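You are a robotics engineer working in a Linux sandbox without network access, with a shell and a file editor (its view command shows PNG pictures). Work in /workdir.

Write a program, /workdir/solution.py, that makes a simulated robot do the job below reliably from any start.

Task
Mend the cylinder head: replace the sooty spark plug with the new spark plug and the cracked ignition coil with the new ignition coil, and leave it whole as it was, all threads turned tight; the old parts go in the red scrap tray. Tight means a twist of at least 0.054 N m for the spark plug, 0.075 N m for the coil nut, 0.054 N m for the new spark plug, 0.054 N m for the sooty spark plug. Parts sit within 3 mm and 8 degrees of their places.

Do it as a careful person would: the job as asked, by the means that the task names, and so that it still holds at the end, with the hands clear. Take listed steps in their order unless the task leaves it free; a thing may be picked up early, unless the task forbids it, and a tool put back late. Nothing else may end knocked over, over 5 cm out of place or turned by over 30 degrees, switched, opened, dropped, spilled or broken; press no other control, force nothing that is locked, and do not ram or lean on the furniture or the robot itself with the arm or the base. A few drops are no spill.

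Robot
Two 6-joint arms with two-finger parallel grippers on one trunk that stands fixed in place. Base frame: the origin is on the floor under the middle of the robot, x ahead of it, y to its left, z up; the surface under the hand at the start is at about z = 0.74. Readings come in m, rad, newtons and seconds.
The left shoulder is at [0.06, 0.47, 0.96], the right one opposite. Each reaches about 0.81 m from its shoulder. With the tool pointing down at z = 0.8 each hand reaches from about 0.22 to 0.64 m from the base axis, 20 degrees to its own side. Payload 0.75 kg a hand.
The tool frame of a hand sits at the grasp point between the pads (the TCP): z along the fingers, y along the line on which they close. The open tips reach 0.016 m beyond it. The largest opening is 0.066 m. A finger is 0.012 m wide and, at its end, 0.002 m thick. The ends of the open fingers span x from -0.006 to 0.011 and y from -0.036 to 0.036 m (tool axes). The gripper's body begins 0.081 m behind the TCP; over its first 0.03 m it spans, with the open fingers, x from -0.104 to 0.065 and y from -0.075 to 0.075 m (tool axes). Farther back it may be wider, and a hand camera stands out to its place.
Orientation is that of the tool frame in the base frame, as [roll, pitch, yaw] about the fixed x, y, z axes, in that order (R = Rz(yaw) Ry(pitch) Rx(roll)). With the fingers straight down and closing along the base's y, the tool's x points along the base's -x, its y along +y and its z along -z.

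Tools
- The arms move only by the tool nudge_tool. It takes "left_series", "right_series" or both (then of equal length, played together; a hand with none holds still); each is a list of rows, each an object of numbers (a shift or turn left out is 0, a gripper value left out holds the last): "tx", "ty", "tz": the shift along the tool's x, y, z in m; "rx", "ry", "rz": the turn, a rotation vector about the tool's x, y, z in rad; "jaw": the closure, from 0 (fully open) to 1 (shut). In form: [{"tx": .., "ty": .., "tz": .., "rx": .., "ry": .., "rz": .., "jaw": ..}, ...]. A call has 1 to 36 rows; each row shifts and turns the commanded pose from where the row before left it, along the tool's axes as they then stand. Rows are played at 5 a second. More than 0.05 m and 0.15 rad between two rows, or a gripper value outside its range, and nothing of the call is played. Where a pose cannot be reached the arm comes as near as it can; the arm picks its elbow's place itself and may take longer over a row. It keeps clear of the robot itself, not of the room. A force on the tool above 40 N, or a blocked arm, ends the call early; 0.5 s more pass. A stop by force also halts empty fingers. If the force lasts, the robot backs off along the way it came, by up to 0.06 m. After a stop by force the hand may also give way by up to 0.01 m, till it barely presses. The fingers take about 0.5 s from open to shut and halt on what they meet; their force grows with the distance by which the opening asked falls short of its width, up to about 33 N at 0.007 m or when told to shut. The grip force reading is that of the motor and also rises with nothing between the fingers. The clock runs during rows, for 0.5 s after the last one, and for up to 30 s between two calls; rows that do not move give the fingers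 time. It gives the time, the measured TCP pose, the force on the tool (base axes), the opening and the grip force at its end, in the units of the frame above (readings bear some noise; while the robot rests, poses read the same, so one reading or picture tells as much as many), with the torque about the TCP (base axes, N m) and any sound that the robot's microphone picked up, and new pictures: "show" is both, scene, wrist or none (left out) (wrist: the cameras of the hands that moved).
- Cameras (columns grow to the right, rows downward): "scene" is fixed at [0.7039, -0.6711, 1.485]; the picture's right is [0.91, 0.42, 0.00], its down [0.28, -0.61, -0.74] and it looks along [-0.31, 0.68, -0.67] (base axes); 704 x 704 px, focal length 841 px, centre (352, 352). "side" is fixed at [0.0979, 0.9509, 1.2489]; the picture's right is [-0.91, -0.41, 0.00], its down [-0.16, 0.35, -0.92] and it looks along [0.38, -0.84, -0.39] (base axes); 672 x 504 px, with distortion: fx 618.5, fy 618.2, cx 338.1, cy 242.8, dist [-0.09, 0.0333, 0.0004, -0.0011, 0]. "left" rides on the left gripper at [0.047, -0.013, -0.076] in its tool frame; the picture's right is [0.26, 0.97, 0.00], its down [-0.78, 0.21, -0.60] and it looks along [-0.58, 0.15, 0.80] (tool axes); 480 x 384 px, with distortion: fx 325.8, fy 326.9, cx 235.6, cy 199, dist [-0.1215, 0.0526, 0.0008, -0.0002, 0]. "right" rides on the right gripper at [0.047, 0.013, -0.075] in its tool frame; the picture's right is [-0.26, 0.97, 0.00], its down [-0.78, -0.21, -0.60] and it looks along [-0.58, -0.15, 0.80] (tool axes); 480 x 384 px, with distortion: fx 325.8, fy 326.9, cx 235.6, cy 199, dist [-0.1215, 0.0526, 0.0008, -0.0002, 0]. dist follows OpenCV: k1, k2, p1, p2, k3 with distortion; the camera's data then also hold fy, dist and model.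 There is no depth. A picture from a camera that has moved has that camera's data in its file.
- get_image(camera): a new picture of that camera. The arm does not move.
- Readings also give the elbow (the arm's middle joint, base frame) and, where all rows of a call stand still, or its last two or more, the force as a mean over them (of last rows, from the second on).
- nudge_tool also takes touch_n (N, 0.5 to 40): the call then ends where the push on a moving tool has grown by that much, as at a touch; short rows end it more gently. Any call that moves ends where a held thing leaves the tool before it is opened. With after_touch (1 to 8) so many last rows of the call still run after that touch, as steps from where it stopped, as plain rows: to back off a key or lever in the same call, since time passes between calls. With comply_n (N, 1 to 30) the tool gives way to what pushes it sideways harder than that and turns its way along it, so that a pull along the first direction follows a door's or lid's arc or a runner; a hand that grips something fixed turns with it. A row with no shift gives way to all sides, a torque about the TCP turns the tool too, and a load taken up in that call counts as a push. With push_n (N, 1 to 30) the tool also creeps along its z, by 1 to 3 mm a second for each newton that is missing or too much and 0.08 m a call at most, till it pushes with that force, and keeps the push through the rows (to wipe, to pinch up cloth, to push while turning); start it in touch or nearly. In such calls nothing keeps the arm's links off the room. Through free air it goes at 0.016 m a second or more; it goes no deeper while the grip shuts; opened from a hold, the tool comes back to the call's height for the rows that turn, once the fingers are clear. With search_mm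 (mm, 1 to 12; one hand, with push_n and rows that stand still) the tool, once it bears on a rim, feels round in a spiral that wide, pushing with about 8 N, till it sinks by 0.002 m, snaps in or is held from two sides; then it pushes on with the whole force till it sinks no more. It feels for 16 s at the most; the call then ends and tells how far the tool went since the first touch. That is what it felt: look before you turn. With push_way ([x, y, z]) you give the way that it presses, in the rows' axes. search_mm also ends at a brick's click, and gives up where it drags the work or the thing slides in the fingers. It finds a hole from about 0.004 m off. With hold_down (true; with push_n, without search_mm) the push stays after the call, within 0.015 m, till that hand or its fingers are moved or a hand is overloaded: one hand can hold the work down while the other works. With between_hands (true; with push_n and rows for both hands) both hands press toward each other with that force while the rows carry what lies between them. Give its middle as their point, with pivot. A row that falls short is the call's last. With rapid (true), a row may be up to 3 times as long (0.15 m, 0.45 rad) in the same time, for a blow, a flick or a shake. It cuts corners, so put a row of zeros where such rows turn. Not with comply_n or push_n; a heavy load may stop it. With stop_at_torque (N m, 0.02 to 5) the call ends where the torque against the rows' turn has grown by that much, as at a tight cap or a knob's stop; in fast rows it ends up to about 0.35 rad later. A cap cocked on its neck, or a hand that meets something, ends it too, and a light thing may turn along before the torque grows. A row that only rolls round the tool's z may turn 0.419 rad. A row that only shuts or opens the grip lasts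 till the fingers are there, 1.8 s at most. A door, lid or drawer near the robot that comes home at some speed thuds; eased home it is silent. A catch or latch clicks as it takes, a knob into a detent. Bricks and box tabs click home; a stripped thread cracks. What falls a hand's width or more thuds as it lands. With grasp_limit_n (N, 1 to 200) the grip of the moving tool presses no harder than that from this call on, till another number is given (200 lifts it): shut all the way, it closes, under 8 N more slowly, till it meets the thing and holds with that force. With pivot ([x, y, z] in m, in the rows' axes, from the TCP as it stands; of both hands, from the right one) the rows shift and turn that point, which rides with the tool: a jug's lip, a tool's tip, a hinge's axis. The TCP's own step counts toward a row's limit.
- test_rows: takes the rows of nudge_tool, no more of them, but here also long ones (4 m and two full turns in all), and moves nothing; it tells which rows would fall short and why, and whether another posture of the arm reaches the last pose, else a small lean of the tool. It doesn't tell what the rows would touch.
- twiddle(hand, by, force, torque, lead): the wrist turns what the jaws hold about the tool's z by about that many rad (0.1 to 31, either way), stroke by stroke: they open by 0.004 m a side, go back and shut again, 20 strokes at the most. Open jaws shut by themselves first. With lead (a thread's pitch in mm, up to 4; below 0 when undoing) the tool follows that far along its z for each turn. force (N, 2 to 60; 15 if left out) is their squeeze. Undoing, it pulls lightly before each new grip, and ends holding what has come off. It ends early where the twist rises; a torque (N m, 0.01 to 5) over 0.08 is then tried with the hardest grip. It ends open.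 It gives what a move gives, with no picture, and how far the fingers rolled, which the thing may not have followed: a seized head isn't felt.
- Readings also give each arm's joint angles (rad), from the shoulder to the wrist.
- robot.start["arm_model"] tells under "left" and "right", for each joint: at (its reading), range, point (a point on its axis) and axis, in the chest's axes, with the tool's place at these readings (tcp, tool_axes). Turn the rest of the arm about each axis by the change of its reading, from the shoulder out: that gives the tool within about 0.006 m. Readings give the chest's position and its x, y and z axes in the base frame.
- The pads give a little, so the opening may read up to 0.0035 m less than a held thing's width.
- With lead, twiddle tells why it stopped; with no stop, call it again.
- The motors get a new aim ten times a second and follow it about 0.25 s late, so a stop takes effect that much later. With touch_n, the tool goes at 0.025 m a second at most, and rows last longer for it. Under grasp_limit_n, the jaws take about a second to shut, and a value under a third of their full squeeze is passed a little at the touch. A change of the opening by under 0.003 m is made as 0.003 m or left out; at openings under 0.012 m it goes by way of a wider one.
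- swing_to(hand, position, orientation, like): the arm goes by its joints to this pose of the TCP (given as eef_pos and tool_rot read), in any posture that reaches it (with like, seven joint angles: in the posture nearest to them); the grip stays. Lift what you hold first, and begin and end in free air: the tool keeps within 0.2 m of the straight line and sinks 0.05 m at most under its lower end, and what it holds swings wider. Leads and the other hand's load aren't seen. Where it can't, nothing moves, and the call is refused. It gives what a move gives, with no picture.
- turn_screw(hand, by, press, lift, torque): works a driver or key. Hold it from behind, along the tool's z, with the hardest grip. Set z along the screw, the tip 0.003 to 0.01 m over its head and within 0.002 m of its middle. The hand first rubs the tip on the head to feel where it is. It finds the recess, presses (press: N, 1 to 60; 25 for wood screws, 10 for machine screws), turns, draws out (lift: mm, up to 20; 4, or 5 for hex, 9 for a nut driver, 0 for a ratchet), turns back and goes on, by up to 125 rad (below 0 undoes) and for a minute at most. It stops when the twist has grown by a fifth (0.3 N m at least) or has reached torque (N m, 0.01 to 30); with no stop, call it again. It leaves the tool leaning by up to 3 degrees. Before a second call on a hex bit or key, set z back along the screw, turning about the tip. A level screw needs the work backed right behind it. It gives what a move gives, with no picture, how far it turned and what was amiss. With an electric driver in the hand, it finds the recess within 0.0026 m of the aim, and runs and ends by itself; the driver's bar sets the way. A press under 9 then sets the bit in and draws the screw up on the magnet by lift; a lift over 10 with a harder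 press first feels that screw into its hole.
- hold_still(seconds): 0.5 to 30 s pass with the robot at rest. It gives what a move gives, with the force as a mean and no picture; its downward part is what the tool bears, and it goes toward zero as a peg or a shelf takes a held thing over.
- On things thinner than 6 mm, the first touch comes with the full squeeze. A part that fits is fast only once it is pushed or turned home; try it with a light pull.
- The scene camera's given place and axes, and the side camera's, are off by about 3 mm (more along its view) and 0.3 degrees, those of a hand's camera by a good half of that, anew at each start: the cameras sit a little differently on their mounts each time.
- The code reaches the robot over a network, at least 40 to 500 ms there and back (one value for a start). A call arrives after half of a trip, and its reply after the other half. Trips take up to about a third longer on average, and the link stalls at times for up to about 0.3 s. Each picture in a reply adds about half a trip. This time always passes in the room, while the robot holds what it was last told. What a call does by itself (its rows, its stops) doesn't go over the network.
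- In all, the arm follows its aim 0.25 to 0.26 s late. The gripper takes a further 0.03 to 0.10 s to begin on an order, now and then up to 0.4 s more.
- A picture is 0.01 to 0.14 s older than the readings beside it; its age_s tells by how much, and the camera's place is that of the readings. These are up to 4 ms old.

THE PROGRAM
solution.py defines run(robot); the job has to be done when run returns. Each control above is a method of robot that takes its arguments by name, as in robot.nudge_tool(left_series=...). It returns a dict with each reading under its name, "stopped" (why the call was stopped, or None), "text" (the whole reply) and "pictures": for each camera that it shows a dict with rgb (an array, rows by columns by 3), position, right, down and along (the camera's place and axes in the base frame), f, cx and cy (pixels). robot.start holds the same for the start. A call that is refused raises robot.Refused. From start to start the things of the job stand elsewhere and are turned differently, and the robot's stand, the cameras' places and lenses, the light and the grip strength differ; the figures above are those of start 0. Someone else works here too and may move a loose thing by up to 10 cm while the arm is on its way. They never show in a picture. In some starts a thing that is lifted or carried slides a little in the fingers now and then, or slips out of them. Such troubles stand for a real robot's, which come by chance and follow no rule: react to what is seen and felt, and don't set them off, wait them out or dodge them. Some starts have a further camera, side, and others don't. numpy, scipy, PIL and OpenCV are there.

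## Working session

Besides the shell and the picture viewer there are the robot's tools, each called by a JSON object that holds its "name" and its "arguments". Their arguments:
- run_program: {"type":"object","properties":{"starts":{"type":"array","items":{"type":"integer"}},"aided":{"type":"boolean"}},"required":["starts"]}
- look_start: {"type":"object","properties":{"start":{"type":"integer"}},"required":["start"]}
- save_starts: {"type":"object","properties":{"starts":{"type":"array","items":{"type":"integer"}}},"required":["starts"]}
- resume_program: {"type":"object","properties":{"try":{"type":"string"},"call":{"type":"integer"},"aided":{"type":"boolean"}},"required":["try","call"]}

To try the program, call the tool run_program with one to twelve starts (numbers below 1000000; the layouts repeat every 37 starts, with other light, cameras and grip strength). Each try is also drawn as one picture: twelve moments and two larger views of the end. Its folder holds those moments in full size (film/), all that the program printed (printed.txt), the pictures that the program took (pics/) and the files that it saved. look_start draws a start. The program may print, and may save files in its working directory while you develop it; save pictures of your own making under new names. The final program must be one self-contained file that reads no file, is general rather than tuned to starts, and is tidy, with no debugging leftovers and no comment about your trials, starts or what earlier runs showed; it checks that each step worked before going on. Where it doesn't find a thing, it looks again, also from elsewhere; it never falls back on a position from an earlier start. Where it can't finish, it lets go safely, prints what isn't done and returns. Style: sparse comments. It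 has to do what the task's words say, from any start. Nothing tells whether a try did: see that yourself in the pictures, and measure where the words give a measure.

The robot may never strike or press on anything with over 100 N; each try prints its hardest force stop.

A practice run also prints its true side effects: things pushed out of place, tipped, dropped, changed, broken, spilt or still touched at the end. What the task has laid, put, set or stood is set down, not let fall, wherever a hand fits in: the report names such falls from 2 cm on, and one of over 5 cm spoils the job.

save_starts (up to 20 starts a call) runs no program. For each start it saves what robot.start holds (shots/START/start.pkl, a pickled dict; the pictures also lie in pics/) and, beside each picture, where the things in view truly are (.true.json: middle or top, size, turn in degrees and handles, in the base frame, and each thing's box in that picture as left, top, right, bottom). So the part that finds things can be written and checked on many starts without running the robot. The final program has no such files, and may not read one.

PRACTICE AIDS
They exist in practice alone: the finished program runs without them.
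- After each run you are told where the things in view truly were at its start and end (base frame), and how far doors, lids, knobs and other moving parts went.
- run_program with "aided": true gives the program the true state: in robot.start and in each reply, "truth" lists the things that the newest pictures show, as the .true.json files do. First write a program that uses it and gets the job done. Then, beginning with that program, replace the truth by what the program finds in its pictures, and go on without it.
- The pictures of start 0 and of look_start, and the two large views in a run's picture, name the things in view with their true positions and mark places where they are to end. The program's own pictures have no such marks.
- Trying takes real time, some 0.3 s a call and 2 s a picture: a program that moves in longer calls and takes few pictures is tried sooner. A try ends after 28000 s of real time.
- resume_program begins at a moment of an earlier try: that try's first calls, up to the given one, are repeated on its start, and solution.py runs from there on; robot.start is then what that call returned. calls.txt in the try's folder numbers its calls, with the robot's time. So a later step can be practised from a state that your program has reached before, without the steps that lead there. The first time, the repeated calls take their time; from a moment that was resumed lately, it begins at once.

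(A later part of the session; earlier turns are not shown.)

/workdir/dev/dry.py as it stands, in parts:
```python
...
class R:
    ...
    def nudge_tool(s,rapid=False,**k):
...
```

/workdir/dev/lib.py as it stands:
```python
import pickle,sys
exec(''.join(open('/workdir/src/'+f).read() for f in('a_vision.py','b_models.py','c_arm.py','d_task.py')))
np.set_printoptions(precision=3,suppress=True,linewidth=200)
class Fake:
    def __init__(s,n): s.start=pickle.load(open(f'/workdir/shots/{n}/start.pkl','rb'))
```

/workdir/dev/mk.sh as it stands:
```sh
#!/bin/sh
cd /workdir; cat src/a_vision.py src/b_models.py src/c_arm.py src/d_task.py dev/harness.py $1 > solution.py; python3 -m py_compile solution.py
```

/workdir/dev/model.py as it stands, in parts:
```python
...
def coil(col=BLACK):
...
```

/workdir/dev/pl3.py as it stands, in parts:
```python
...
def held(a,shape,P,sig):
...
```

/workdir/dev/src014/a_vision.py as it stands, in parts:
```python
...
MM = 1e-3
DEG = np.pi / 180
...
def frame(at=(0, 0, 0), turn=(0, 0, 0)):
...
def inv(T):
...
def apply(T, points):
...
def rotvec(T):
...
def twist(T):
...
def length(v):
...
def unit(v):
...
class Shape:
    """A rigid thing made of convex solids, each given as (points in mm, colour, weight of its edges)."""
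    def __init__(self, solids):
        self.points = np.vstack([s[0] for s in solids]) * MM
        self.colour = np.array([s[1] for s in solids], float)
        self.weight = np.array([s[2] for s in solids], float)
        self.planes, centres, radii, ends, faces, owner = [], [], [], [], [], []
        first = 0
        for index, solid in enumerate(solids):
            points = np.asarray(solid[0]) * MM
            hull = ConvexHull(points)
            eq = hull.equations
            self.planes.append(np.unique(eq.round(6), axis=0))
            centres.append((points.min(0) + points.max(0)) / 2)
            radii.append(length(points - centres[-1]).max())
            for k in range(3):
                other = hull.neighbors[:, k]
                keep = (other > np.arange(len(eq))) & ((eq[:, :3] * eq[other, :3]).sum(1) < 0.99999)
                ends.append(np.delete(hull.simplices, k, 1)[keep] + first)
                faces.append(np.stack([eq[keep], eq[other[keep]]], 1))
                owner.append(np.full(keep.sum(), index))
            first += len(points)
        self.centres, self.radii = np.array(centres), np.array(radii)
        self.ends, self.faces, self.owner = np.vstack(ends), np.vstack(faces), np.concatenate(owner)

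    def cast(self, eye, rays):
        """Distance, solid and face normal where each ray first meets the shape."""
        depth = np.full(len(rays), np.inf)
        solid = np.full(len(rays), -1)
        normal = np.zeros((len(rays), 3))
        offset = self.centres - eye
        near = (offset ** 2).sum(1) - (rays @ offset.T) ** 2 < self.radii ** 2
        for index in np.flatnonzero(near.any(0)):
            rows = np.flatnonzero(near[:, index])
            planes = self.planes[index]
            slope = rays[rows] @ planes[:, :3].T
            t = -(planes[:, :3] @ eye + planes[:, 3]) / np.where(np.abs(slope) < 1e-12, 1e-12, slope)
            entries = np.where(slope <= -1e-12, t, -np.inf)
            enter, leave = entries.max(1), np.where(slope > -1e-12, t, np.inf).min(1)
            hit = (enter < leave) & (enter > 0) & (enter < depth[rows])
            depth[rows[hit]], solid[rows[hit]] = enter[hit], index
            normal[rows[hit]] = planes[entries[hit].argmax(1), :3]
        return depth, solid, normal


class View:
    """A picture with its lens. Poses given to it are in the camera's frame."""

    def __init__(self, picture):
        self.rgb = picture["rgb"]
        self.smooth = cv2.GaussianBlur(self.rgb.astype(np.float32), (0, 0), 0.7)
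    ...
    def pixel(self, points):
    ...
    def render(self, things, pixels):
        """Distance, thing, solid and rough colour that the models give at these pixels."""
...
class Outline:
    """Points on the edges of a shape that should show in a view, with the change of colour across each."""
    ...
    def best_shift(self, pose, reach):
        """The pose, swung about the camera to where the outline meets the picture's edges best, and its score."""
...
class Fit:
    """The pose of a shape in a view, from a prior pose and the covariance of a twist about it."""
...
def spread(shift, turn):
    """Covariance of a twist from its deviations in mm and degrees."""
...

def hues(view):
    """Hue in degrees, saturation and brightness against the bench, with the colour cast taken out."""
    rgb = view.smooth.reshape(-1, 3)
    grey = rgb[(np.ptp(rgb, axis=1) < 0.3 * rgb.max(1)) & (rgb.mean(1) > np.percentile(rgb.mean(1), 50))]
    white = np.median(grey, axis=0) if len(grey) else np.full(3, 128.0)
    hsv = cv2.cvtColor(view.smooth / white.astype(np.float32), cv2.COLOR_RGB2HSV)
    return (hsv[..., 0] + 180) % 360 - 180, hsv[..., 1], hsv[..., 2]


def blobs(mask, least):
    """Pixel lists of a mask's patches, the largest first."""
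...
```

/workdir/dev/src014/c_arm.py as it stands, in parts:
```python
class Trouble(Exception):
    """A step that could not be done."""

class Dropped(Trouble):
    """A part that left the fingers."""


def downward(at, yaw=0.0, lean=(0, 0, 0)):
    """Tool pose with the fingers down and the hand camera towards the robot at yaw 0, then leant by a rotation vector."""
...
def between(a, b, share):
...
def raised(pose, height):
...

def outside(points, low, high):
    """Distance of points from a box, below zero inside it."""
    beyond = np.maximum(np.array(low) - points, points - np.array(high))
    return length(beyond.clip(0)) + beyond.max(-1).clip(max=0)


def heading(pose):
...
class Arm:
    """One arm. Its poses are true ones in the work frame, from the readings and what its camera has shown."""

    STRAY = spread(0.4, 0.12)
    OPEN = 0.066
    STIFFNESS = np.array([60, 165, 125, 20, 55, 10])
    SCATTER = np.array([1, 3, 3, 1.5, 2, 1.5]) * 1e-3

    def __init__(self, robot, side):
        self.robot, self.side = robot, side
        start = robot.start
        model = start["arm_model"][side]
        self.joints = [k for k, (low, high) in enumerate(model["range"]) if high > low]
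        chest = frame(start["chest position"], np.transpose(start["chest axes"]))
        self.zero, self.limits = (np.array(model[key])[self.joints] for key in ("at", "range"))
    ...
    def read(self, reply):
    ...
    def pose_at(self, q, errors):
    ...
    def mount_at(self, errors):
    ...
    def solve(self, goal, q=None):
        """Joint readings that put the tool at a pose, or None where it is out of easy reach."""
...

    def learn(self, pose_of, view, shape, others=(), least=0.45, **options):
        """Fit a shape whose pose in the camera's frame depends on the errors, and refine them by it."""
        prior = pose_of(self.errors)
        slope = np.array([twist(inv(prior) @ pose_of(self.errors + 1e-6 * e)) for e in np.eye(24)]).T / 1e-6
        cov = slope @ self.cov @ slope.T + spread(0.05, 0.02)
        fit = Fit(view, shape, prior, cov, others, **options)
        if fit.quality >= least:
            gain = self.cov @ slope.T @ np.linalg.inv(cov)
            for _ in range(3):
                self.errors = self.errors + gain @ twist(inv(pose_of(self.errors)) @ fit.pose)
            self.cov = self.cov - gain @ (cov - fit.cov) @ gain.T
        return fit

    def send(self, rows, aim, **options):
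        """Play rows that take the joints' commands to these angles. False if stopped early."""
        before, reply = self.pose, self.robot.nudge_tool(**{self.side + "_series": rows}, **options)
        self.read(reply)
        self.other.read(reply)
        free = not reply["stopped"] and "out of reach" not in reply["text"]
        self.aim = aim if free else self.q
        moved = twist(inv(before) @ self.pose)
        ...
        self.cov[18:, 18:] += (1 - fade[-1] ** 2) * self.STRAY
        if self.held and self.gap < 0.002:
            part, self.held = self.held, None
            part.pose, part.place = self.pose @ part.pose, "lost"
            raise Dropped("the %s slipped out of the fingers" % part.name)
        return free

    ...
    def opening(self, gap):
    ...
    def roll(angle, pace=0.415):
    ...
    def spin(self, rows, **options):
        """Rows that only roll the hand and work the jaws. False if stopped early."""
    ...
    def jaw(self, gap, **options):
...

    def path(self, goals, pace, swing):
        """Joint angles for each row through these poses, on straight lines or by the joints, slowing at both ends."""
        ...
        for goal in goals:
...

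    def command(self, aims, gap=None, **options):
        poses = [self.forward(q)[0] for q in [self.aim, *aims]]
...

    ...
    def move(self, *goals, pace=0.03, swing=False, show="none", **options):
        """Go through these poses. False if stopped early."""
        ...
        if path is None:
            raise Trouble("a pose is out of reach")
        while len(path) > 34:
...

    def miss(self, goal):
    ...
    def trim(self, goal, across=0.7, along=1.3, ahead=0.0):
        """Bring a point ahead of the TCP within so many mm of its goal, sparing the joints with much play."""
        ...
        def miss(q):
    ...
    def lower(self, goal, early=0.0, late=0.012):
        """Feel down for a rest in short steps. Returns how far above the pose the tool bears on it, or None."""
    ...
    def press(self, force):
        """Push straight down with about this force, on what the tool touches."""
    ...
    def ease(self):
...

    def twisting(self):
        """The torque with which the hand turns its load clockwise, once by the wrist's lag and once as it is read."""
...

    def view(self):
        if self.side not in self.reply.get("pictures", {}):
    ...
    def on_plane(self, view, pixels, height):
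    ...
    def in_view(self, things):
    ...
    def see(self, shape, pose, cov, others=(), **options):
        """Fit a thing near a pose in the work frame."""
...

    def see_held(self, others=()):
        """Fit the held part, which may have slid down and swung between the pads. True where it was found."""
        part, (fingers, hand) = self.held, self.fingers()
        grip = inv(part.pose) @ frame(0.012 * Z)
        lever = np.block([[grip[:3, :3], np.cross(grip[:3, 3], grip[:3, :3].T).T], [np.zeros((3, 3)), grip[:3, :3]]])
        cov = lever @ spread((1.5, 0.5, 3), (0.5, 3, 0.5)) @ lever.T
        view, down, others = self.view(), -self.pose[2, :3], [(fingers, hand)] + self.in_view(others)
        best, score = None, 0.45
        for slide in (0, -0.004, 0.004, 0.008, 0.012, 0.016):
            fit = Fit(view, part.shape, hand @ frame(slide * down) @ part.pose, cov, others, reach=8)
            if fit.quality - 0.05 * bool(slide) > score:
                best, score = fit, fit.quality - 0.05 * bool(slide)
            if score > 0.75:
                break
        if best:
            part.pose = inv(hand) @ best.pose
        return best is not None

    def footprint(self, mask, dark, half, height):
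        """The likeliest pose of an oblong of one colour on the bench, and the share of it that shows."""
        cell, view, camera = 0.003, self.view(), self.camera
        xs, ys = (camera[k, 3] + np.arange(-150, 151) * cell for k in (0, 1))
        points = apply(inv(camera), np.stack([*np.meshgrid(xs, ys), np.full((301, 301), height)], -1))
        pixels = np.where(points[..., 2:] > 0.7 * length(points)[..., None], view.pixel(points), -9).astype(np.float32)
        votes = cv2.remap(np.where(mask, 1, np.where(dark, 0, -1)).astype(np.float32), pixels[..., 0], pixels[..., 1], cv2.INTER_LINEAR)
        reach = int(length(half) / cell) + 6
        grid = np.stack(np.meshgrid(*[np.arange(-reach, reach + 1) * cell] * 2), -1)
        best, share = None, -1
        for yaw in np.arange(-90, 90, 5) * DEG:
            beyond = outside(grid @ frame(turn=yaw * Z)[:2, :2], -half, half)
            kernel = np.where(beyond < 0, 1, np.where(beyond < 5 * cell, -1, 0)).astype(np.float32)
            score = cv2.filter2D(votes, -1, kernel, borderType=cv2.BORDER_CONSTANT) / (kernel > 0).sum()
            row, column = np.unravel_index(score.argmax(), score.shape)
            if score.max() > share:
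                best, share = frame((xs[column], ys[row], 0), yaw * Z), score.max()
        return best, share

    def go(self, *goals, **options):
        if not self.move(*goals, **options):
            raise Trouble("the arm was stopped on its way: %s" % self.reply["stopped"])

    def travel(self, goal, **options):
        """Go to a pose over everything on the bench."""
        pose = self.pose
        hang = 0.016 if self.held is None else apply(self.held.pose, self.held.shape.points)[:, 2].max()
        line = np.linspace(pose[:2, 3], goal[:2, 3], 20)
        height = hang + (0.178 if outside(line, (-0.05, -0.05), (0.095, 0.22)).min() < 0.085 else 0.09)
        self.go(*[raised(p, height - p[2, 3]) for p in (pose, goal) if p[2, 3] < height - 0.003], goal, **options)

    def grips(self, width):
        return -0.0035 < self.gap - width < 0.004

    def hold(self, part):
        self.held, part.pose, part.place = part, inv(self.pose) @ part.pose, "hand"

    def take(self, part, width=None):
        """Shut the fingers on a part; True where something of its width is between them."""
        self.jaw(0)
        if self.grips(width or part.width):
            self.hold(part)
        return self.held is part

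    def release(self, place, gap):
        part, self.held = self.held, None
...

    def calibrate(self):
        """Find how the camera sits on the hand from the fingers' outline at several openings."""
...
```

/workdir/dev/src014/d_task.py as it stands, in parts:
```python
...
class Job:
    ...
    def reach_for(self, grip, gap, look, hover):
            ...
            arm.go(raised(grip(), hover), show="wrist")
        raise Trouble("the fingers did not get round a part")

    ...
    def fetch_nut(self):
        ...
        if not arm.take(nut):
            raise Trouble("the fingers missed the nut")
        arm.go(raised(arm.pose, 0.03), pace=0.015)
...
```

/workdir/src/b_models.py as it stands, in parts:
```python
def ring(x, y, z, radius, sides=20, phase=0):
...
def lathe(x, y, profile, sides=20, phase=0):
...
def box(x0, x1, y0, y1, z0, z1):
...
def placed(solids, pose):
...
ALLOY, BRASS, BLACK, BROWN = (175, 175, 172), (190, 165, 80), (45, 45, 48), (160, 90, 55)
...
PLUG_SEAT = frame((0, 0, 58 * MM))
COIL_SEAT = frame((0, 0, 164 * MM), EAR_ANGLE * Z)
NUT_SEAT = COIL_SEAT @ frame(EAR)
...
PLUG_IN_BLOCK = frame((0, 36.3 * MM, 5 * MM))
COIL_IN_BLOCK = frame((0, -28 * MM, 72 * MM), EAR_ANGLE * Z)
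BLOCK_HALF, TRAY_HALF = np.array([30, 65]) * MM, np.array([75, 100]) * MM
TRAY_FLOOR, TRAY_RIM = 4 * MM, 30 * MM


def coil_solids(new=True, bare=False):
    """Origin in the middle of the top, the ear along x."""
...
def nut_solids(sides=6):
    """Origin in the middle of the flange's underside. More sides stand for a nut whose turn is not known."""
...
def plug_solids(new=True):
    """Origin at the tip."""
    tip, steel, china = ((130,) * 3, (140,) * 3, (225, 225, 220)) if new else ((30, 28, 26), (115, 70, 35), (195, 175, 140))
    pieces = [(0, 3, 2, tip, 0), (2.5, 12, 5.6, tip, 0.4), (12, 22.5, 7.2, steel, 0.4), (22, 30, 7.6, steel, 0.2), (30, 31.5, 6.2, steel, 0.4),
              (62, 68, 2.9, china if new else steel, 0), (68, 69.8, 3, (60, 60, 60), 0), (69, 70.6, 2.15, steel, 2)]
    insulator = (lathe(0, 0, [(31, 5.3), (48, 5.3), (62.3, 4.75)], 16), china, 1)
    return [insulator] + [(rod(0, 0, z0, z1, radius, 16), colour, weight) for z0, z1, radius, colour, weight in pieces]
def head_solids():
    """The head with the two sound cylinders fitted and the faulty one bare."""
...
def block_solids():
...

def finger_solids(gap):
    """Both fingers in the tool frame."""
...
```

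View /workdir/dev/m.png

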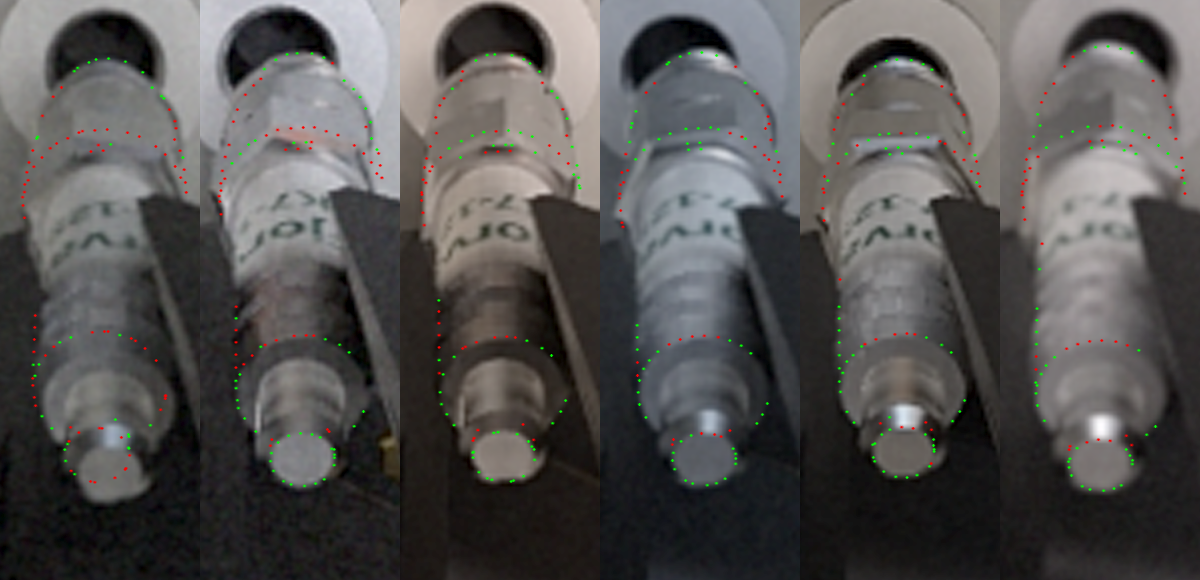

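```bash
cd /workdir; for s in 10 35; do sed -n '/CHECKPOINT h/,/CHECKPOINT i/p' runs/014_start$s/trace.txt | grep -A30 "push_coil" | grep "^#\|lowered\| at " | tail -19 | cut -c1-120| sed 's/  */ /g'; done; sed -n '/CHECKPOINT i/,/CHECKPOINT j/p' runs/014_start10/trace.txt | grep -A14 -m1 "start_thread" | cut -c1-130| sed 's/  */ /g'; python3 - <<'E'
exec(open('/workdir/dev/lib.py').read())
P=Shape(coil_solids()).points;h=ConvexHull(P)
for com in ([0,0,-.02],[.002,0,-.026],[.003,0,-.033]):
    n=h.equations[:,:3];d=-(h.equations[:,3]+n@com);out=[]
    for i in np.argsort(d):
        if d[i]<=d[n@n[i]>np.cos(.2)].min()+1e-9 and all(n[i]@o[0]<.99 for o in out): out.append((n[i],d[i]))
    print([(o[0].round(2).tolist(),round(o[1]*1e3,1)) for o in out])
E
```

```text
#199 558s R push_coil 8r g29.4 F[-1 0 -2] T-0.03 NIC<-4,-2,147 y-90 t0>
 at [ 2.7 2.1 174.5] miss [ 0.6 0.5 -0.1] 0.1
#200 561s R push_coil 6r g29.4 F[0 0 0] T-0.02 NIC<-4,-3,138 y-89 t0>
 at [ 2.7 1.4 166. ] miss [ 0.6 -0.2 0.4] 0.3
#201 563s R push_coil 4r g29.4 F[-1 0 0] T0.0 NIC<-4,-3,136 y-89 t0>
 at [ 2.7 1.5 163.3] miss [ 0.5 -0.1 0.7] 0.3
#202 564s R push_coil 4r g29.4 F[0 0 0] T-0.01 NIC<-4,-2,133 y-89 t0>
 at [ 2.4 1.5 160.1] miss [ 0.2 -0.1 0.5] 0.1
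#203 566s R push_coil 4r g29.4 F[-2 -1 6] T-0.02 NIC<-4,-2,132 y-89 t0>
 at [ 2.4 1.5 159.1] miss [ 0.3 -0.1 2.5] 0.2
 lowered -0.5
#204 568s R push_coil 5r g29.4 F[ 5 3 27] T0.03 heard: snap NIC<-5,-3,131 y-89 t0>
#205 569s R push_coil 1r g29.4 F[ 1 3 -3] T-0.05
#206 570s R push_coil 1r g46.2 F[ 0 0 -1] T0.0
#207 572s R push_coil 5r g46.2 F[1 1 1] T-0.01
 at [ 3.1 1.3 198.2] miss [0.5 0.6 0. ] 0.1
#220 525s R push_coil 8r g29.4 F[ 0 0 -2] T-0.01 NIC<-5,-2,148 y-90 t0>
 at [ 1.8 1.9 174.7] miss [0. 0.5 0.8] 0.2
#221 528s R push_coil 6r g29.4 F[0 0 0] T-0.01 NIC<-4,-2,138 y-89 t0>
 at [ 2.6 1.6 164.6] miss [ 0.8 0.1 -0.3] 0.2
#222 529s R push_coil 4r g29.4 F[0 0 0] T-0.03 NIC<-4,-2,135 y-89 t0>
 at [ 2.5 1.7 161. ] miss [ 0.7 0.2 -0.9] 0.1
#223 531s R push_coil 4r g29.4 F[1 0 2] T0.0 NIC<-5,-2,132 y-89 t0>
 at [ 1.9 1.5 158.3] miss [ 0.1 0.1 -0.6] 0.1
#224 532s R push_coil 4r g29.4 F[-2 -1 6] T0.01 NIC<-4,-3,132 y-89 t0>
 at [ 2.3 1.4 158.2] miss [ 0.5 -0. 2.3] 0.2
 lowered -0.7
#225 534s R push_coil 5r g29.4 F[ 6 3 28] T-0.03 heard: snap NIC<-5,-3,131 y-89 t0>
#226 534s R push_coil 1r g29.4 F[-1 1 2] T-0.06
#227 535s R push_coil 1r g46.2 F[0 1 0] T0.0 NIC<-5,-3,131 y-90 t0>
#228 537s R push_coil 5r g46.2 F[3 1 0] T0.01
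 at [ 5. -0.8 195.4] miss [ 1.8 -0.2 -1.8] 0.3
#222 608s R start_thread 7r g11.9 F[-7 -5 21] T-0.01 CN<-31,-22,153 y126 t0>
 at [-30.9 -21.7 168.4] miss [-1.1 -1. 8. ] 0.5
 lowered 4.0
#223 610s R start_thread 5r g11.9 F[ 1 1 22] T0.01
#224 612s R start_thread 4r g11.9 F[ 2 2 18] T0.0 z167.5 r0.54 CN<-31,-22,153 y65 t0>
#225 614s R lifts 5r g11.9 F[ 6 4 -20] T-0.02
 at [-31.5 -21.4 168.4] miss [-0.4 0.2 -4.6] 0.3
#226 615s R lifts 1r g11.9 F[ 2 0 -6] T-0.05
#227 616s R wind_back 4r g19.1 F[-1 0 -1] T-0.02 z167.9 r-0.54
 fit65 n969 q0.68 d [ 0.1 -0.2 0. -0.1 -0. 0.1]
#228 619s R wind_back 4r g19.1 F[ 2 1 -1] T-0.02
#229 620s R wind_back 4r g19.1 F[ 0 1 -1] T0.0
#230 622s R wind_back 4r g19.1 F[0 1 0] T-0.02
 trim 3 miss [-0.7 -0.4 0.3] 0.2 band [ -2.4 -10.2 -1. 0.8 5.5 -3.7] [0.9 0.9 0.8 1.4 0.7 1.1]
#231 630s R strokes 28r g13.5 F[3 2 0] T0.02 z168.0 r0.53 CN<-31,-22,152 y-156 t0>
[([-0.0, -1.0, -0.0], np.float64(15.1)), ([-0.0, 1.0, -0.0], np.float64(15.1)), ([0.21, -0.98, -0.0], np.float64(17.8)), ([0.21, 0.98, 0.0], np.float64(17.8)), ([0.0, 0.97, 0.26], np.float64(19.0)), ([0.0, -0.97, 0.26], np.float64(19.0)), ([-0.0, -0.0, 1.0], np.float64(20.0)), ([-0.44, -0.87, -0.23], np.float64(21.6)), ([-0.44, 0.87, -0.23], np.float64(21.6)), ([-0.25, 0.94, 0.25], np.float64(22.1)), ([-0.25, -0.94, 0.25], np.float64(22.1)), ([0.0, -0.27, 0.96], np.float64(22.5)), ([0.0, 0.27, 0.96], np.float64(22.5)), ([-0.27, -0.0, 0.96], np.float64(23.2)), ([0.27, 0.0, 0.96], np.float64(23.2)), ([-0.0, 0.71, 0.71], np.float64(23.5)), ([0.0, -0.71, 0.71], np.float64(23.5)), ([0.58, -0.0, 0.82], np.float64(25.4)), ([-0.67, 0.67, -0.33], np.float64(25.9)), ([-0.67, -0.67, -0.33], np.float64(25.9)), ([0.45, 0.89, 0.0], np.float64(27.1)), ([0.45, -0.89, -0.0], np.float64(27.1)), ([0.42, 0.82, -0.38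], np.float64(27.8)), ([0.42, -0.82, -0.38], np.float64(27.8)), ([-0.92, -0.0, -0.38], np.float64(28.1)), ([-0.71, -0.71, -0.0], np.float64(28.2)), ([-0.71, 0.71, -0.0], np.float64(28.2)), ([-0.48, 0.53, 0.7], np.float64(28.2)), ([-0.48, -0.53, 0.7], np.float64(28.2)), ([0.58, -0.58, 0.58], np.float64(28.2)), ([0.58, 0.58, 0.58], np.float64(28.2)), ([-0.82, 0.42, -0.39], np.float64(28.3)), ([-0.82, -0.42, -0.39], np.float64(28.3)), ([-1.0, -0.0, -0.0], np.float64(31.2)), ([-0.97, -0.26, -0.0], np.float64(32.2)), ([-0.97, 0.26, 0.0], np.float64(32.2)), ([0.59, -0.59, -0.55], np.float64(34.6)), ([0.59, 0.59, -0.55], np.float64(34.6)), ([0.71, -0.71, -0.0], np.float64(36.7)), ([0.71, 0.71, 0.0], np.float64(36.7)), ([0.69, -0.35, -0.64], np.float64(38.1)), ([0.69, 0.35, -0.64], np.float64(38.1)), ([0.73, 0.11, -0.68], np.float64(39.6)), ([0.73, -0.11, -0.68], np.float64(39.6)), ([0.89, 0.45, -0.0], np.float64(43.7)), ([0.89, -0.45, 0.0], np.float64(43.7)), ([0.0, -0.0, -1.0], np.float64(46.3)), ([0.99, -0.16, -0.0], np.float64(47.4)), ([0.99, 0.16, -0.0], np.float64(47.4))]
[([-0.0, -1.0, -0.0], np.float64(15.1)), ([-0.0, 1.0, -0.0], np.float64(15.1)), ([0.0, 0.97, 0.26], np.float64(20.5)), ([0.0, -0.97, 0.26], np.float64(20.5)), ([-0.44, -0.87, -0.23], np.float64(21.1)), ([-0.44, 0.87, -0.23], np.float64(21.1)), ([-0.25, 0.94, 0.25], np.float64(24.1)), ([-0.25, -0.94, 0.25], np.float64(24.1)), ([0.42, 0.82, -0.38], np.float64(24.6)), ([0.42, -0.82, -0.38], np.float64(24.6)), ([-0.67, 0.67, -0.33], np.float64(25.2)), ([-0.67, -0.67, -0.33], np.float64(25.2)), ([-0.0, -0.0, 1.0], np.float64(26.0)), ([0.45, 0.89, 0.0], np.float64(26.2)), ([0.45, -0.89, -0.0], np.float64(26.2)), ([-0.82, 0.42, -0.39], np.float64(27.6)), ([-0.82, -0.42, -0.39], np.float64(27.6)), ([-0.92, -0.0,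 -0.38], np.float64(27.6)), ([-0.0, 0.71, 0.71], np.float64(27.7)), ([0.0, -0.71, 0.71], np.float64(27.7)), ([0.0, -0.27, 0.96], np.float64(28.3)), ([0.0, 0.27, 0.96], np.float64(28.3)), ([0.27, 0.0, 0.96], np.float64(28.5)), ([0.58, -0.0, 0.82], np.float64(29.1)), ([-0.27, -0.0, 0.96], np.float64(29.5)), ([-0.71, -0.71, -0.0], np.float64(29.6)), ([-0.71, 0.71, -0.0], np.float64(29.6)), ([0.59, -0.59, -0.55], np.float64(30.1)), ([0.59, 0.59, -0.55], np.float64(30.1)), ([0.58, -0.58, 0.58], np.float64(30.5)), ([0.58, 0.58, 0.58], np.float64(30.5)), ([0.69, -0.35, -0.64], np.float64(32.9)), ([0.69, 0.35, -0.64], np.float64(32.9)), ([-1.0, -0.0, -0.0], np.float64(33.2)), ([-0.48, -0.53, 0.7], np.float64(33.4)), ([-0.48, 0.53, 0.7], np.float64(33.4)), ([0.73, 0.11, -0.68], np.float64(34.0)), ([0.73, -0.11, -0.68], np.float64(34.0)), ([-0.97, -0.26, -0.0], np.float64(34.2)), ([-0.97, 0.26, 0.0], np.float64(34.2)), ([0.71, -0.71, -0.0], np.float64(35.3)), ([0.71, 0.71, 0.0], np.float64(35.3)), ([0.0, -0.0, -1.0], np.float64(40.3)), ([0.89, -0.45, 0.0], np.float64(42.0)), ([0.89, 0.45, -0.0], np.float64(42.0)), ([0.99, -0.16, -0.0], np.float64(45.4)), ([0.99, 0.16, -0.0], np.float64(45.4))]
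[([-0.0, -1.0, -0.1], np.float64(14.5)), ([0.0, 1.0, -0.1], np.float64(14.5)), ([-0.44, -0.87, -0.23], np.float64(19.9)), ([-0.44, 0.87, -0.23], np.float64(19.9)), ([0.42, 0.82, -0.38], np.float64(21.6)), ([0.42, -0.82, -0.38], np.float64(21.6)), ([0.0, 0.97, 0.26], np.float64(22.4)), ([0.0, -0.97, 0.26], np.float64(22.4)), ([-0.67, 0.67, -0.33], np.float64(23.5)), ([-0.67, -0.67, -0.33], np.float64(23.5)), ([-0.82, 0.42, -0.39], np.float64(25.7)), ([-0.82, -0.42, -0.39], np.float64(25.7)), ([0.59, -0.59, -0.55], np.float64(25.7)), ([0.59, 0.59, -0.55], np.float64(25.7)), ([0.45, 0.89, 0.0], np.float64(25.8)), ([0.45, -0.89, -0.0], np.float64(25.8)), ([-0.92, -0.0, -0.38], np.float64(25.9)), ([-0.25, 0.94, 0.25], np.float64(26.1)), ([-0.25, -0.94, 0.25], np.float64(26.1)), ([0.69, -0.35, -0.64], np.float64(27.7)), ([0.69, 0.35, -0.64], np.float64(27.7)), ([0.73, 0.11, -0.68], np.float64(28.6)), ([0.73, -0.11, -0.68], np.float64(28.6)), ([-0.71, 0.71, -0.0], np.float64(30.3)), ([-0.71, -0.71, -0.0], np.float64(30.3)), ([0.0, -0.71, 0.71], np.float64(32.7)), ([-0.0, 0.71, 0.71], np.float64(32.7)), ([-0.0, -0.0, 1.0], np.float64(33.0)), ([0.0, -0.0, -1.0], np.float64(33.3)), ([0.58, -0.58, 0.58], np.float64(34.0)), ([0.58, 0.58, 0.58], np.float64(34.0)), ([-1.0, -0.0, -0.0], np.float64(34.2)), ([0.58, -0.0, 0.82], np.float64(34.2)), ([0.71, -0.71, -0.0], np.float64(34.6)), ([0.71, 0.71, 0.0], np.float64(34.6)), ([0.27, 0.0, 0.96], np.float64(34.9)), ([0.0, 0.27, 0.96], np.float64(35.1)), ([0.0, -0.27, 0.96], np.float64(35.1)), ([-0.97, 0.26, 0.0], np.float64(35.1)), ([-0.97, -0.26, -0.0], np.float64(35.1)), ([0.61, 0.35, 0.71], np.float64(35.5)), ([0.61, -0.35, 0.71], np.float64(35.5)), ([-0.27, -0.0, 0.96], np.float64(36.6)), ([-0.48, -0.53, 0.7], np.float64(38.7)), ([-0.48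, 0.53, 0.7], np.float64(38.7)), ([0.89, -0.45, 0.0], np.float64(41.1)), ([0.89, 0.45, -0.0], np.float64(41.1)), ([0.99, -0.16, -0.0], np.float64(44.4)), ([0.99, 0.16, -0.0], np.float64(44.4))]
```

```bash
cd /workdir; python3 - <<'E'
def sub(s,a,b,n=1):
    assert s.count(a)>=1,a
    return s.replace(a,b)
def block(s,a,b,new):
    i=s.index(a);j=s.index(b,i);return s[:i]+new+s[j:]
p='src/a_vision.py';s=open(p).read()
s=sub(s,'''        return depth, solid, normal


class View''','''        return depth, solid, normal

    def distance(self, points):
        """About how far points lie from the shape, below zero inside it."""
        return np.min([(points @ planes[:, :3].T + planes[:, 3]).max(1) for planes in self.planes], axis=0)


class View''')
s=sub(s,'''def hues(view):''','''def hinged(pose, pivot, cov):
    """Covariance of a pose's twist from that of a pivot which carries it."""
    T = inv(pose) @ pivot
    lever = np.block([[T[:3, :3], np.cross(T[:3, 3], T[:3, :3].T).T], [np.zeros((3, 3)), T[:3, :3]]])
    return lever @ cov @ lever.T


def hues(view):''')
s=sub(s,'''        self.centres, self.radii = np.array(centres), np.array(radii)
''','''        self.centres, self.radii = np.array(centres), np.array(radii)
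        self.middle = (self.points.min(0) + self.points.max(0)) / 2
''')
open(p,'w').write(s)

p='src/b_models.py';s=open(p).read()
s=sub(s,'''(22, 30, 7.6, steel, 0.2), (30, 31.5, 6.2, steel, 0.4),
              (62, 68, 2.9, china if new else steel, 0), (68, 69.8, 3, (60, 60, 60), 0), (69, 70.6, 2.15, steel, 2)]
    insulator = (lathe(0, 0, [(31, 5.3), (48, 5.3), (62.3, 4.75)], 16), china, 1)''','''(22, 30.5, 7.6, steel, 0.2), (30, 32.3, 6.2, steel, 0.4),
              (63, 69, 2.9, china if new else steel, 0), (69, 70.8, 3, (60, 60, 60), 0), (70, 71.6, 2.15, steel, 2)]
    insulator = (lathe(0, 0, [(32, 5.3), (49, 5.3), (63.3, 4.75)], 16), china, 1)''')
s=sub(s,'''TRAY_FLOOR, TRAY_RIM = 4 * MM, 30 * MM
''','''TRAY_FLOOR, TRAY_RIM = 4 * MM, 30 * MM
LEVELS = np.array([0, 3.5, 28, 68.2, 72.7, 113.5]) * MM
FINGERTIP = 15.6 * MM
''')
s=sub(s,'''def finger_solids''','''def tray_solids():
    boxes = [(-72, 72, -97, 97, 0, 4), (-75, 75, -100, -95, 0, 30), (-75, 75, 95, 100, 0, 30), (-75, -70, -100, 100, 0, 30), (70, 75, -100, 100, 0, 30)]
    return [(box(*sides), (200, 75, 75), 1) for sides in boxes]


def stand_solids():
    """What the robot stands on, in the base frame."""
    return [(box(-300, 175, -800, 800, 600, 835), BLACK, 0)]


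def finger_solids''')
s+='''

def hand_points(gap):
    """Points on the fingers, the camera, the gripper's body and the wrist, in the tool frame."""
    blades = [solid[0] for solid in finger_solids(gap)[::4]]
    fingers = [points[:4] + share * (points[4:] - points[:4]) for points in blades for share in np.linspace(0, 1.3, 19)]
    body = list(itertools.product(np.linspace(-104, 65, 12), np.linspace(-75, 75, 11), [-81]))
    wrist = lathe(0, 0, [(z, 55) for z in range(-110, -260, -30)], 10)
    return np.vstack([*fingers, ring(47, 0, -68, 28, 10), body, box(-104, 65, -75, 75, -111, -96), wrist]) * MM
'''
open(p,'w').write(s)

p='src/c_arm.py';s=open(p).read()
s=sub(s,'''class Dropped(Trouble):
    """A part that left the fingers."""


''','')
s=sub(s,'''def outside(''','''def backed(pose, distance):
    return pose @ frame(-distance * Z)


def tilt(pose):
    return np.arccos(np.clip(pose[2, 2], -1, 1))


def outside(''')
s=sub(s,'raise Dropped(','raise Trouble(')
s=sub(s,'''    def learn(self''','''    def posture(self, goal):
        """The arm's usual joint angles for a pose, or None where there are none or the wrist would be nearly straight."""
        q = self.solve(goal, self.zero * [1, 1, 1, 1, 1, 0])
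        return q if q is not None and q[4] > 0.4 and abs(q[3]) < 1.7 and abs(q[5]) < 2.8 else None

    def learn(self''')
s=block(s,'    def path(self','    def command(','''    def path(self, goals, pace, swing=False):
        """Joint angles for each row through these poses, on straight lines or by the joints, slowing at both ends."""
        path, pose = [self.q], self.pose
        for goal in goals:
            change = twist(inv(pose) @ goal)
            first, last = path[-1], self.posture(goal) if swing else path[-1]
            if last is None:
                return None
            count = max(length(change[:3]) / pace, length(change[3:5]) / 0.09, abs(change[5]) / 0.1, np.abs(last - first).max() / 0.08)
            for share in np.linspace(0, 1, int(count) + 2)[1:]:
                share -= 0.04 * np.sin(2 * np.pi * share)
                path.append(first + share * (last - first) if swing else self.solve(between(pose, goal, share), path[-1]))
                if path[-1] is None or np.abs(path[-1] - path[-2]).max() > 0.4:
                    return None
            pose = goal
        return path

''')
s=block(s,'    def twisting(self','    def view(','''    def torque(self):
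        """The torque with which the hand turns its load clockwise."""
        return self.reply[self.side + "_ft_torque"][2]

''')
s=block(s,'    def see_held(','    def go(','''    def see_held(self, others=()):
        """Fit the held part, which may have slid down or swung between the pads."""
        part, (fingers, hand) = self.held, self.fingers()
        pads = frame(0.012 * Z)
        cov = hinged(part.pose, pads, spread((0.6, 0.3, 2.5), (0.3, 1, 0.5)))
        view, down, others = self.view(), -self.pose[2, :3], [(fingers, hand)] + self.in_view(others)
        slips = [frame(slide * MM * down) for slide in (0, -3, 3, 6, 9, 12, 15)]
        slips += [pads @ frame(turn=swing * DEG * Y) @ inv(pads) for swing in (5, -5, 10, -10, 17, -17)]
        before, score = part.pose, 0.45
        for handicap, slip in zip([0] + [0.06] * len(slips), slips):
            fit = Fit(view, part.shape, hand @ slip @ before, cov, others, reach=6)
            if fit.quality - handicap > score:
                part.pose, score = inv(hand) @ fit.pose, fit.quality - handicap
            if score > 0.66:
                break

    def footprint(self, mask, dark, half, height, known=None):
        """The likeliest pose of an oblong of one colour on the bench and the share of it that shows; a known pose is favoured."""
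        cell, view, camera = 0.003, self.view(), self.camera
        xs, ys = (camera[k, 3] + np.arange(-150, 151) * cell for k in (0, 1))
        cells = np.stack([*np.meshgrid(xs, ys), np.full((301, 301), height)], -1)
        points = apply(inv(camera), cells)
        pixels = np.where(points[..., 2:] > 0.7 * length(points)[..., None], view.pixel(points), -9).astype(np.float32)
        votes = cv2.remap(np.where(mask, 1, np.where(dark, 0, -1)).astype(np.float32), pixels[..., 0], pixels[..., 1], cv2.INTER_LINEAR)

        def stamp(places):
            beyond = outside(places, -half, half)
            return (np.where(beyond < 0, 1, np.where(beyond < 5 * cell, -1, 0)) * cell ** 2 / (4 * half.prod())).astype(np.float32)

        reach = int(length(half) / cell) + 6
        grid = np.stack(np.meshgrid(*[np.arange(-reach, reach + 1) * cell] * 2), -1)
        best, share = known, -1 if known is None else 1.25 * (votes * stamp(apply(inv(known), cells)[..., :2])).sum()
        for yaw in np.arange(-90, 90, 5) * DEG:
            score = cv2.filter2D(votes, -1, stamp(grid @ frame(turn=yaw * Z)[:2, :2]), borderType=cv2.BORDER_CONSTANT)
            row, column = np.unravel_index(score.argmax(), score.shape)
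            if score.max() > share:
                best, share = frame((xs[column], ys[row], 0), yaw * Z), score.max()
        return best, share

''')
s=block(s,'    def travel(','    def grips(','''    def travel(self, goal, **options):
        """Go to a pose over everything on the bench."""
        pose, body = self.pose, hand_points(self.gap)
        if self.held:
            body = np.vstack([body, apply(self.held.pose, self.held.shape.points)])
        steps = [between(pose, goal, share) for share in np.linspace(0, 1, 20)]
        swept = np.vstack([apply(step, body) - step[2, 3] * Z for step in steps])
        over_head = outside(swept[:, :2], (-0.05, -0.05), (0.095, 0.22)) < 0.05
        height = (np.where(over_head, 0.178, 0.09) - swept[:, 2]).max()
        goals = [raised(p, height - p[2, 3]) for p in (pose, goal) if p[2, 3] < height - 0.003] + [goal]
        path = self.path(goals, 0.03)
        if path is None or path[-1][4] < 0:
            start, end = (raised(p, max(0.19 - swept[:, 2].min() - p[2, 3], 0)) for p in (pose, goal))
            self.go(start)
            self.go(end, swing=True)
            goals = [goal]
        self.go(*goals, **options)

''')
s=sub(s,'''    def take(self, part, width=None):''','''    def take(self, part, width):''')
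s=sub(s,'self.grips(width or part.width)','self.grips(width)')
open(p,'w').write(s)
E
python3 - <<'E'
exec(open('/workdir/dev/lib.py').read())
a=Arm(Fake(10),'right');print(a.zero,a.limits.T);a=Arm(Fake(10),'left');print(a.zero)
E
```

```text
[ 0.633 -0.187  1.446  0.     1.895  0.63 ] [[-3.054 -1.815  0.035 -3.054 -1.833 -3.054]
 [ 3.054  1.222  3.107  3.054  2.199  3.054]]
[1.124 0.838 0.267 0.001 2.052 1.119]
```

```bash
cd /workdir; python3 - <<'E'
def sub(s,a,b,n=1):
    assert s.count(a)>=1,a
    return s.replace(a,b)
def block(s,a,b,new):
    i=s.index(a);j=s.index(b,i);return s[:i]+new+s[j:]
p='src/c_arm.py';s=open(p).read()
s=sub(s,'self.solve(goal, self.zero * [1, 1, 1, 1, 1, 0])','self.solve(goal, self.USUAL)')
s=sub(s,'''    OPEN = 0.066
''','''    OPEN = 0.066
    USUAL = np.array([0.9, 0.2, 1.35, 0, 1.6, 0])
''')
s=sub(s,'''        before, reply = self.pose, self.robot.nudge_tool(**{self.side + "_series": rows}, **options)
''','''        before = self.pose
        try:
            reply = self.robot.nudge_tool(**{self.side + "_series": rows}, **options)
        except self.robot.Refused as refusal:
            raise Trouble("a move was refused: %s" % refusal)
''')
s=block(s,'        if self.held and self.gap < 0.002','        return free','''        for arm in (self, self.other):
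            if arm.held and arm.gap < 0.002:
                raise Trouble("the %s slipped out of the fingers" % arm.give_up("lost").name)
''')
s=block(s,'    def release(','    def calibrate(','''    def give_up(self, place):
        part, self.held = self.held, None
        part.pose, part.place = self.pose @ part.pose, place
        return part

    def release(self, place):
        self.give_up(place)
        self.ease()
        self.jaw(self.gap + 0.016)

    def back_off(self):
        """Draw the hand back from whatever it may touch."""
        if not self.held:
            self.jaw(max(self.gap + 0.008, 0.016))
        for goal in (raised(self.pose, 0.04), backed(self.pose, 0.04))[::1 if self.held else -1]:
            if self.path([goal], 0.01):
                return self.go(goal, pace=0.01)

''')
open(p,'w').write(s)
E
cat > src/d_survey.py <<'E'


# How a threaded part is worked: its way along the thread, the turn of a stroke, the strokes of a call, the opening for
# the way back, the turns between readings of the torque before and after it rises, and the torque that counts as tight.
Thread = collections.namedtuple("Thread", "travel sweep batch gap coarse fine tight")
PITCH = 1.25 * MM

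# What parts of one kind share: the seat, the grip from above and its width, the thread, the directions that may point down
# when one lies loose, other holds (place, turns about the axis or None for any, width), and the tilt from which it stands up.
Kind = collections.namedtuple("Kind", "seat grip width thread rests holds steady")
NUT = Kind(NUT_SEAT, (0, 0, 20.5), 13, Thread(7 * MM, 62 * DEG, 4, 19 * MM, 15.5 * DEG, 4 * DEG, 0.125),
           [-Z, Z, (0, 0.97, 0.22)], [((0, 0, 4), None, 15)], 45 * DEG)
PLUG = Kind(PLUG_SEAT, (0, 0, 67), 10.4, Thread(6.25 * MM, 300 * DEG, 1, 15.5 * MM, 50 * DEG, 15 * DEG, 0.075),
            [X], [((0, 0, 46), None, 10.4), ((0, 0, 24), None, 14.5)], 6 * DEG)
COIL = Kind(COIL_SEAT, (-3, 0, -6), 30, None,
            [Z, -Z, (-0.92, 0, -0.38)] + [(x, side * y, z) for side in (1, -1) for x, y, z in ((0, 1, -0.05), (-0.44, 0.87, -0.23), (0.42, 0.82, -0.38))],
            [((0, 0, -11), (0, 180), 30), ((-6.7, 0, -12.5), (90, 270), 49), ((0, 0, -50), None, 21)], 6 * DEG)


class Part:
    """A loose part. Its pose is in the work frame, or in the tool's while it is held. Its tint is a range of hue, saturation and brightness."""

    def __init__(self, name, kind, solids, tint, home=None, scrap=False):
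        self.name, self.kind, self.solids, self.shape = name, kind, solids, Shape(solids)
        self.tint, self.home, self.scrap = tint, home, scrap
        self.seat, self.thread, self.width = kind.seat, kind.thread, kind.width * MM
        self.grip = downward(np.array(kind.grip) * MM, np.pi)
        self.pose, self.place = kind.seat, "head" if home is None else "block"

    @property
    def middle(self):
        return apply(self.pose, self.shape.middle)


class Survey:
    """Where things are, and the looks that tell it."""

    def __init__(self, robot):
        self.right, self.left = Arm(robot, "right"), Arm(robot, "left")
        self.right.other, self.left.other = self.left, self.right
        self.nut = Part("coil nut", NUT, nut_solids(), [(33, 65), (0.25, 1), (0.3, 9)])
        self.old_coil = Part("cracked ignition coil", COIL, coil_solids(False), [(8, 35), (0.2, 1), (0, 9)], scrap=True)
        self.old_plug = Part("sooty spark plug", PLUG, plug_solids(False), [(10, 55), (0.15, 1), (0, 9)], scrap=True)
        self.new_coil = Part("new ignition coil", COIL, coil_solids(bare=True), [(-180, 180), (0, 1), (0, 0.55)], COIL_IN_BLOCK)
        self.new_plug = Part("new spark plug", PLUG, plug_solids(), [(-180, 180), (0, 0.3), (0, 9)], PLUG_IN_BLOCK)
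        self.parts = [self.nut, self.old_coil, self.old_plug, self.new_plug, self.new_coil]
        self.base = self.block = self.tray = None

    def head(self):
        return Shape(head_solids() + [solid for part in self.parts if part.place == "head" for solid in placed(part.solids, part.pose)])

    def spares(self):
        return Shape(block_solids() + [solid for part in self.parts if part.place == "block" for solid in placed(part.solids, part.home)])

    def scene(self, but=None):
        """The known things with their poses."""
        fixed = [(self.head(), np.eye(4)), (self.spares(), self.block), (Shape(tray_solids()), self.tray), (Shape(stand_solids()), self.base)]
        return fixed + [(part.shape, part.pose) for part in self.parts if part.place in ("bench", "tray") and part is not but]

    def from_base(self, *point):
        return apply(self.base, point)

    def to_base(self, points):
        return apply(inv(self.base), points)

    def in_block(self, part):
        pose = self.block @ part.home
        return frame(pose[:3, 3], np.pi * Z) if part.kind is PLUG else pose

    def on_seat(self, part, height=0.0, yaw=0.0):
        """The pose of a part above its seat; a threaded one is turned from the middle of the hand's strokes."""
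        if part.kind is PLUG:
            yaw += self.right.solve(downward((0, 0, 0.125)), Arm.USUAL)[5] - np.pi
        return raised(part.seat, height) @ frame(turn=yaw * Z)

    def stand_by(self, arm):
        side = 1 if arm is self.left else -1
        goal = downward(self.from_base(0.33, side * 0.44, 1.06), -side * 0.3)
        if length(arm.miss(goal)[:3]) > 0.03:
            arm.travel(goal, pace=0.04)

    def see_head(self, arm=None, **options):
        arm = arm or self.right
        return arm.learn(lambda e: inv(arm.pose_at(arm.q, e) @ arm.mount_at(e)), arm.view(), self.head(), arm.in_hand(), **options)

    def find_head(self):
        arm = self.right
        self.left.go(downward((0.3, 0.46, 1.08), -0.3), pace=0.04)
        arm.go(downward((0.36, -0.42, 1.05)), pace=0.04)
        arm.calibrate()
        for x, y in ((0.34, -0.14), (0.38, -0.22), (0.3, -0.05), (0.42, -0.3)):
            arm.go(downward((x, y, 1.05)), pace=0.04, show="wrist")
            view = arm.view()
            hue, saturation, _ = hues(view)
            best = None
            for patch in blobs((hue > 9) & (hue < 27) & (saturation > 0.45), 150)[:4]:
                spot = arm.on_plane(view, patch.mean(0), 0.895)
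                for yaw in np.array([0, -15, 15, -30, 30]) * DEG:
                    pose = inv(arm.camera) @ frame(spot - 0.155 * Z, yaw * Z)
                    fit = Fit(view, self.head(), pose, spread((20, 20, 10), (4, 4, 8)), arm.in_hand(), search=20, reach=12)
                    if fit.count > 300 and (best is None or fit.quality > best.quality):
                        best = fit
                    if best and best.quality > 0.6:
                        break
            if best and best.quality > 0.55:
                found = arm.camera @ best.pose
                top = apply(found, 0.15 * Z)
                arm.base = inv(frame(top - 0.15 * Z, rotvec(found) * Z))
                self.see_head(start=best.pose, reach=3)
                return
        raise Trouble("the cylinder head was not found")

    def survey_head(self):
        arm = self.right
        for at, yaw in (((-0.05, 0.02, 0.24), -40), ((-0.03, -0.03, 0.21), 85), ((-0.04, -0.01, 0.2), 30)):
            arm.go(downward(at, yaw * DEG), show="wrist")
            self.see_head(search=16)
        turn = frame(turn=(heading(arm.base) + arm.errors[11] + arm.errors[0]) * Z)
        self.base = frame(arm.pose[:3, 3] - apply(turn, arm.reading[:3, 3])) @ turn

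    def ready_left(self):
        """Tie the left arm to the work frame by views of the head."""
        arm = self.left
        arm.calibrate()
        arm.base = self.base
        good = 0
        for x, y, yaw in ((0.33, 0.2, -60), (0.3, 0.12, -20), (0.36, 0.12, -95), (0.3, 0.15, -50)):
            arm.go(downward(self.from_base(x, y, 1.02), yaw * DEG), pace=0.04, show="wrist")
            good += self.see_head(arm, search=16 if good else 40, reach=5 if good else 12, least=0.55).quality >= 0.55
            if good == 2:
                return
        raise Trouble("the left camera did not find the head")

    def see_block(self):
        """Look for the block in the present view; True where it was found."""
        arm = self.right
        if self.block is not None:
            fit = arm.see(self.spares(), self.block, spread((4, 4, 3), (0.6, 0.6, 3)), reach=10)
            if fit.quality > 0.55 and fit.count > 100:
                self.block = fit.pose
                return True
        hue, saturation, value = hues(arm.view())
        wood = (hue > 22) & (hue < 45) & (saturation > 0.3)
        pose, share = arm.footprint(wood, value < 0.4, BLOCK_HALF + 0.002, 0.02)
        if share < 0.3:
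            return False
        fits = [arm.see(self.spares(), pose @ frame(turn=yaw * Z), spread((10, 10, 4), (0.7, 0.7, 6)), search=12, reach=10) for yaw in (0, np.pi)]
        fit = max(fits, key=lambda fit: fit.quality)
        if fit.quality > 0.5 and fit.count > 100:
            self.block = fit.pose
        return self.block is fit.pose

    def find_block(self):
        for x, y, yaw in ((0.27, -0.3, 0), (0.3, -0.42, 0), (0.3, -0.2, 0), (0.4, -0.35, 0), (0.25, -0.1, 80), (0.42, -0.48, 0)):
            self.right.travel(downward(self.from_base(x, y, 1.04), yaw * DEG), pace=0.04, show="wrist")
            if self.see_block():
                return
        raise Trouble("the spares block was not found")

    def see_tray(self, known=None):
        hue, saturation, value = hues(self.left.view())
        return self.left.footprint((np.abs(hue + 2) < 14) & (saturation > 0.25), value < 0.4, TRAY_HALF, TRAY_RIM, known)

    def find_tray(self):
        """Look from afar for a hint of the tray, then from above it."""
        arm, hint = self.left, self.tray
        lookouts = [(0.3, 0.33, -50), (0.27, 0.3, 0), (0.36, 0.4, -80), (0.28, 0.18, 0), (0.42, 0.3, -90)]
        offsets = [((-0.04, 0.05, 0.22), -50), ((-0.06, 0, 0.26), 0), ((0, 0.07, 0.26), -90), ((0.03, 0.05, 0.26), -120)]
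        for attempt in range(9):
            poses = [] if hint is None else [downward(hint[:3, 3] + shift, yaw * DEG) for shift, yaw in offsets]
            poses = [pose for pose in poses if arm.posture(pose) is not None and self.to_base(pose[:3, 3])[0] > 0.23]
            x, y, yaw = lookouts[attempt % len(lookouts)]
            arm.travel(poses[attempt // 2 % len(poses)] if poses else downward(self.from_base(x, y, 1.04), yaw * DEG), pace=0.04, show="wrist")
            pose, share = self.see_tray()
            if share > (0.5 if poses and length(pose[:3, 3] - hint[:3, 3]) < 0.03 else 0.9):
                self.tray = pose
                return
            hint = pose if share > 0.2 else None
        raise Trouble("the scrap tray was not found")

    def height_of(self, part, station, highest):
        """How far above a station the part shows in the right camera, or None where it does not show."""
        place, part.place = part.place, "lost"
        scene, part.place = self.scene(), place
        turns = (0, 20, 40) if part.kind is NUT else (0,)
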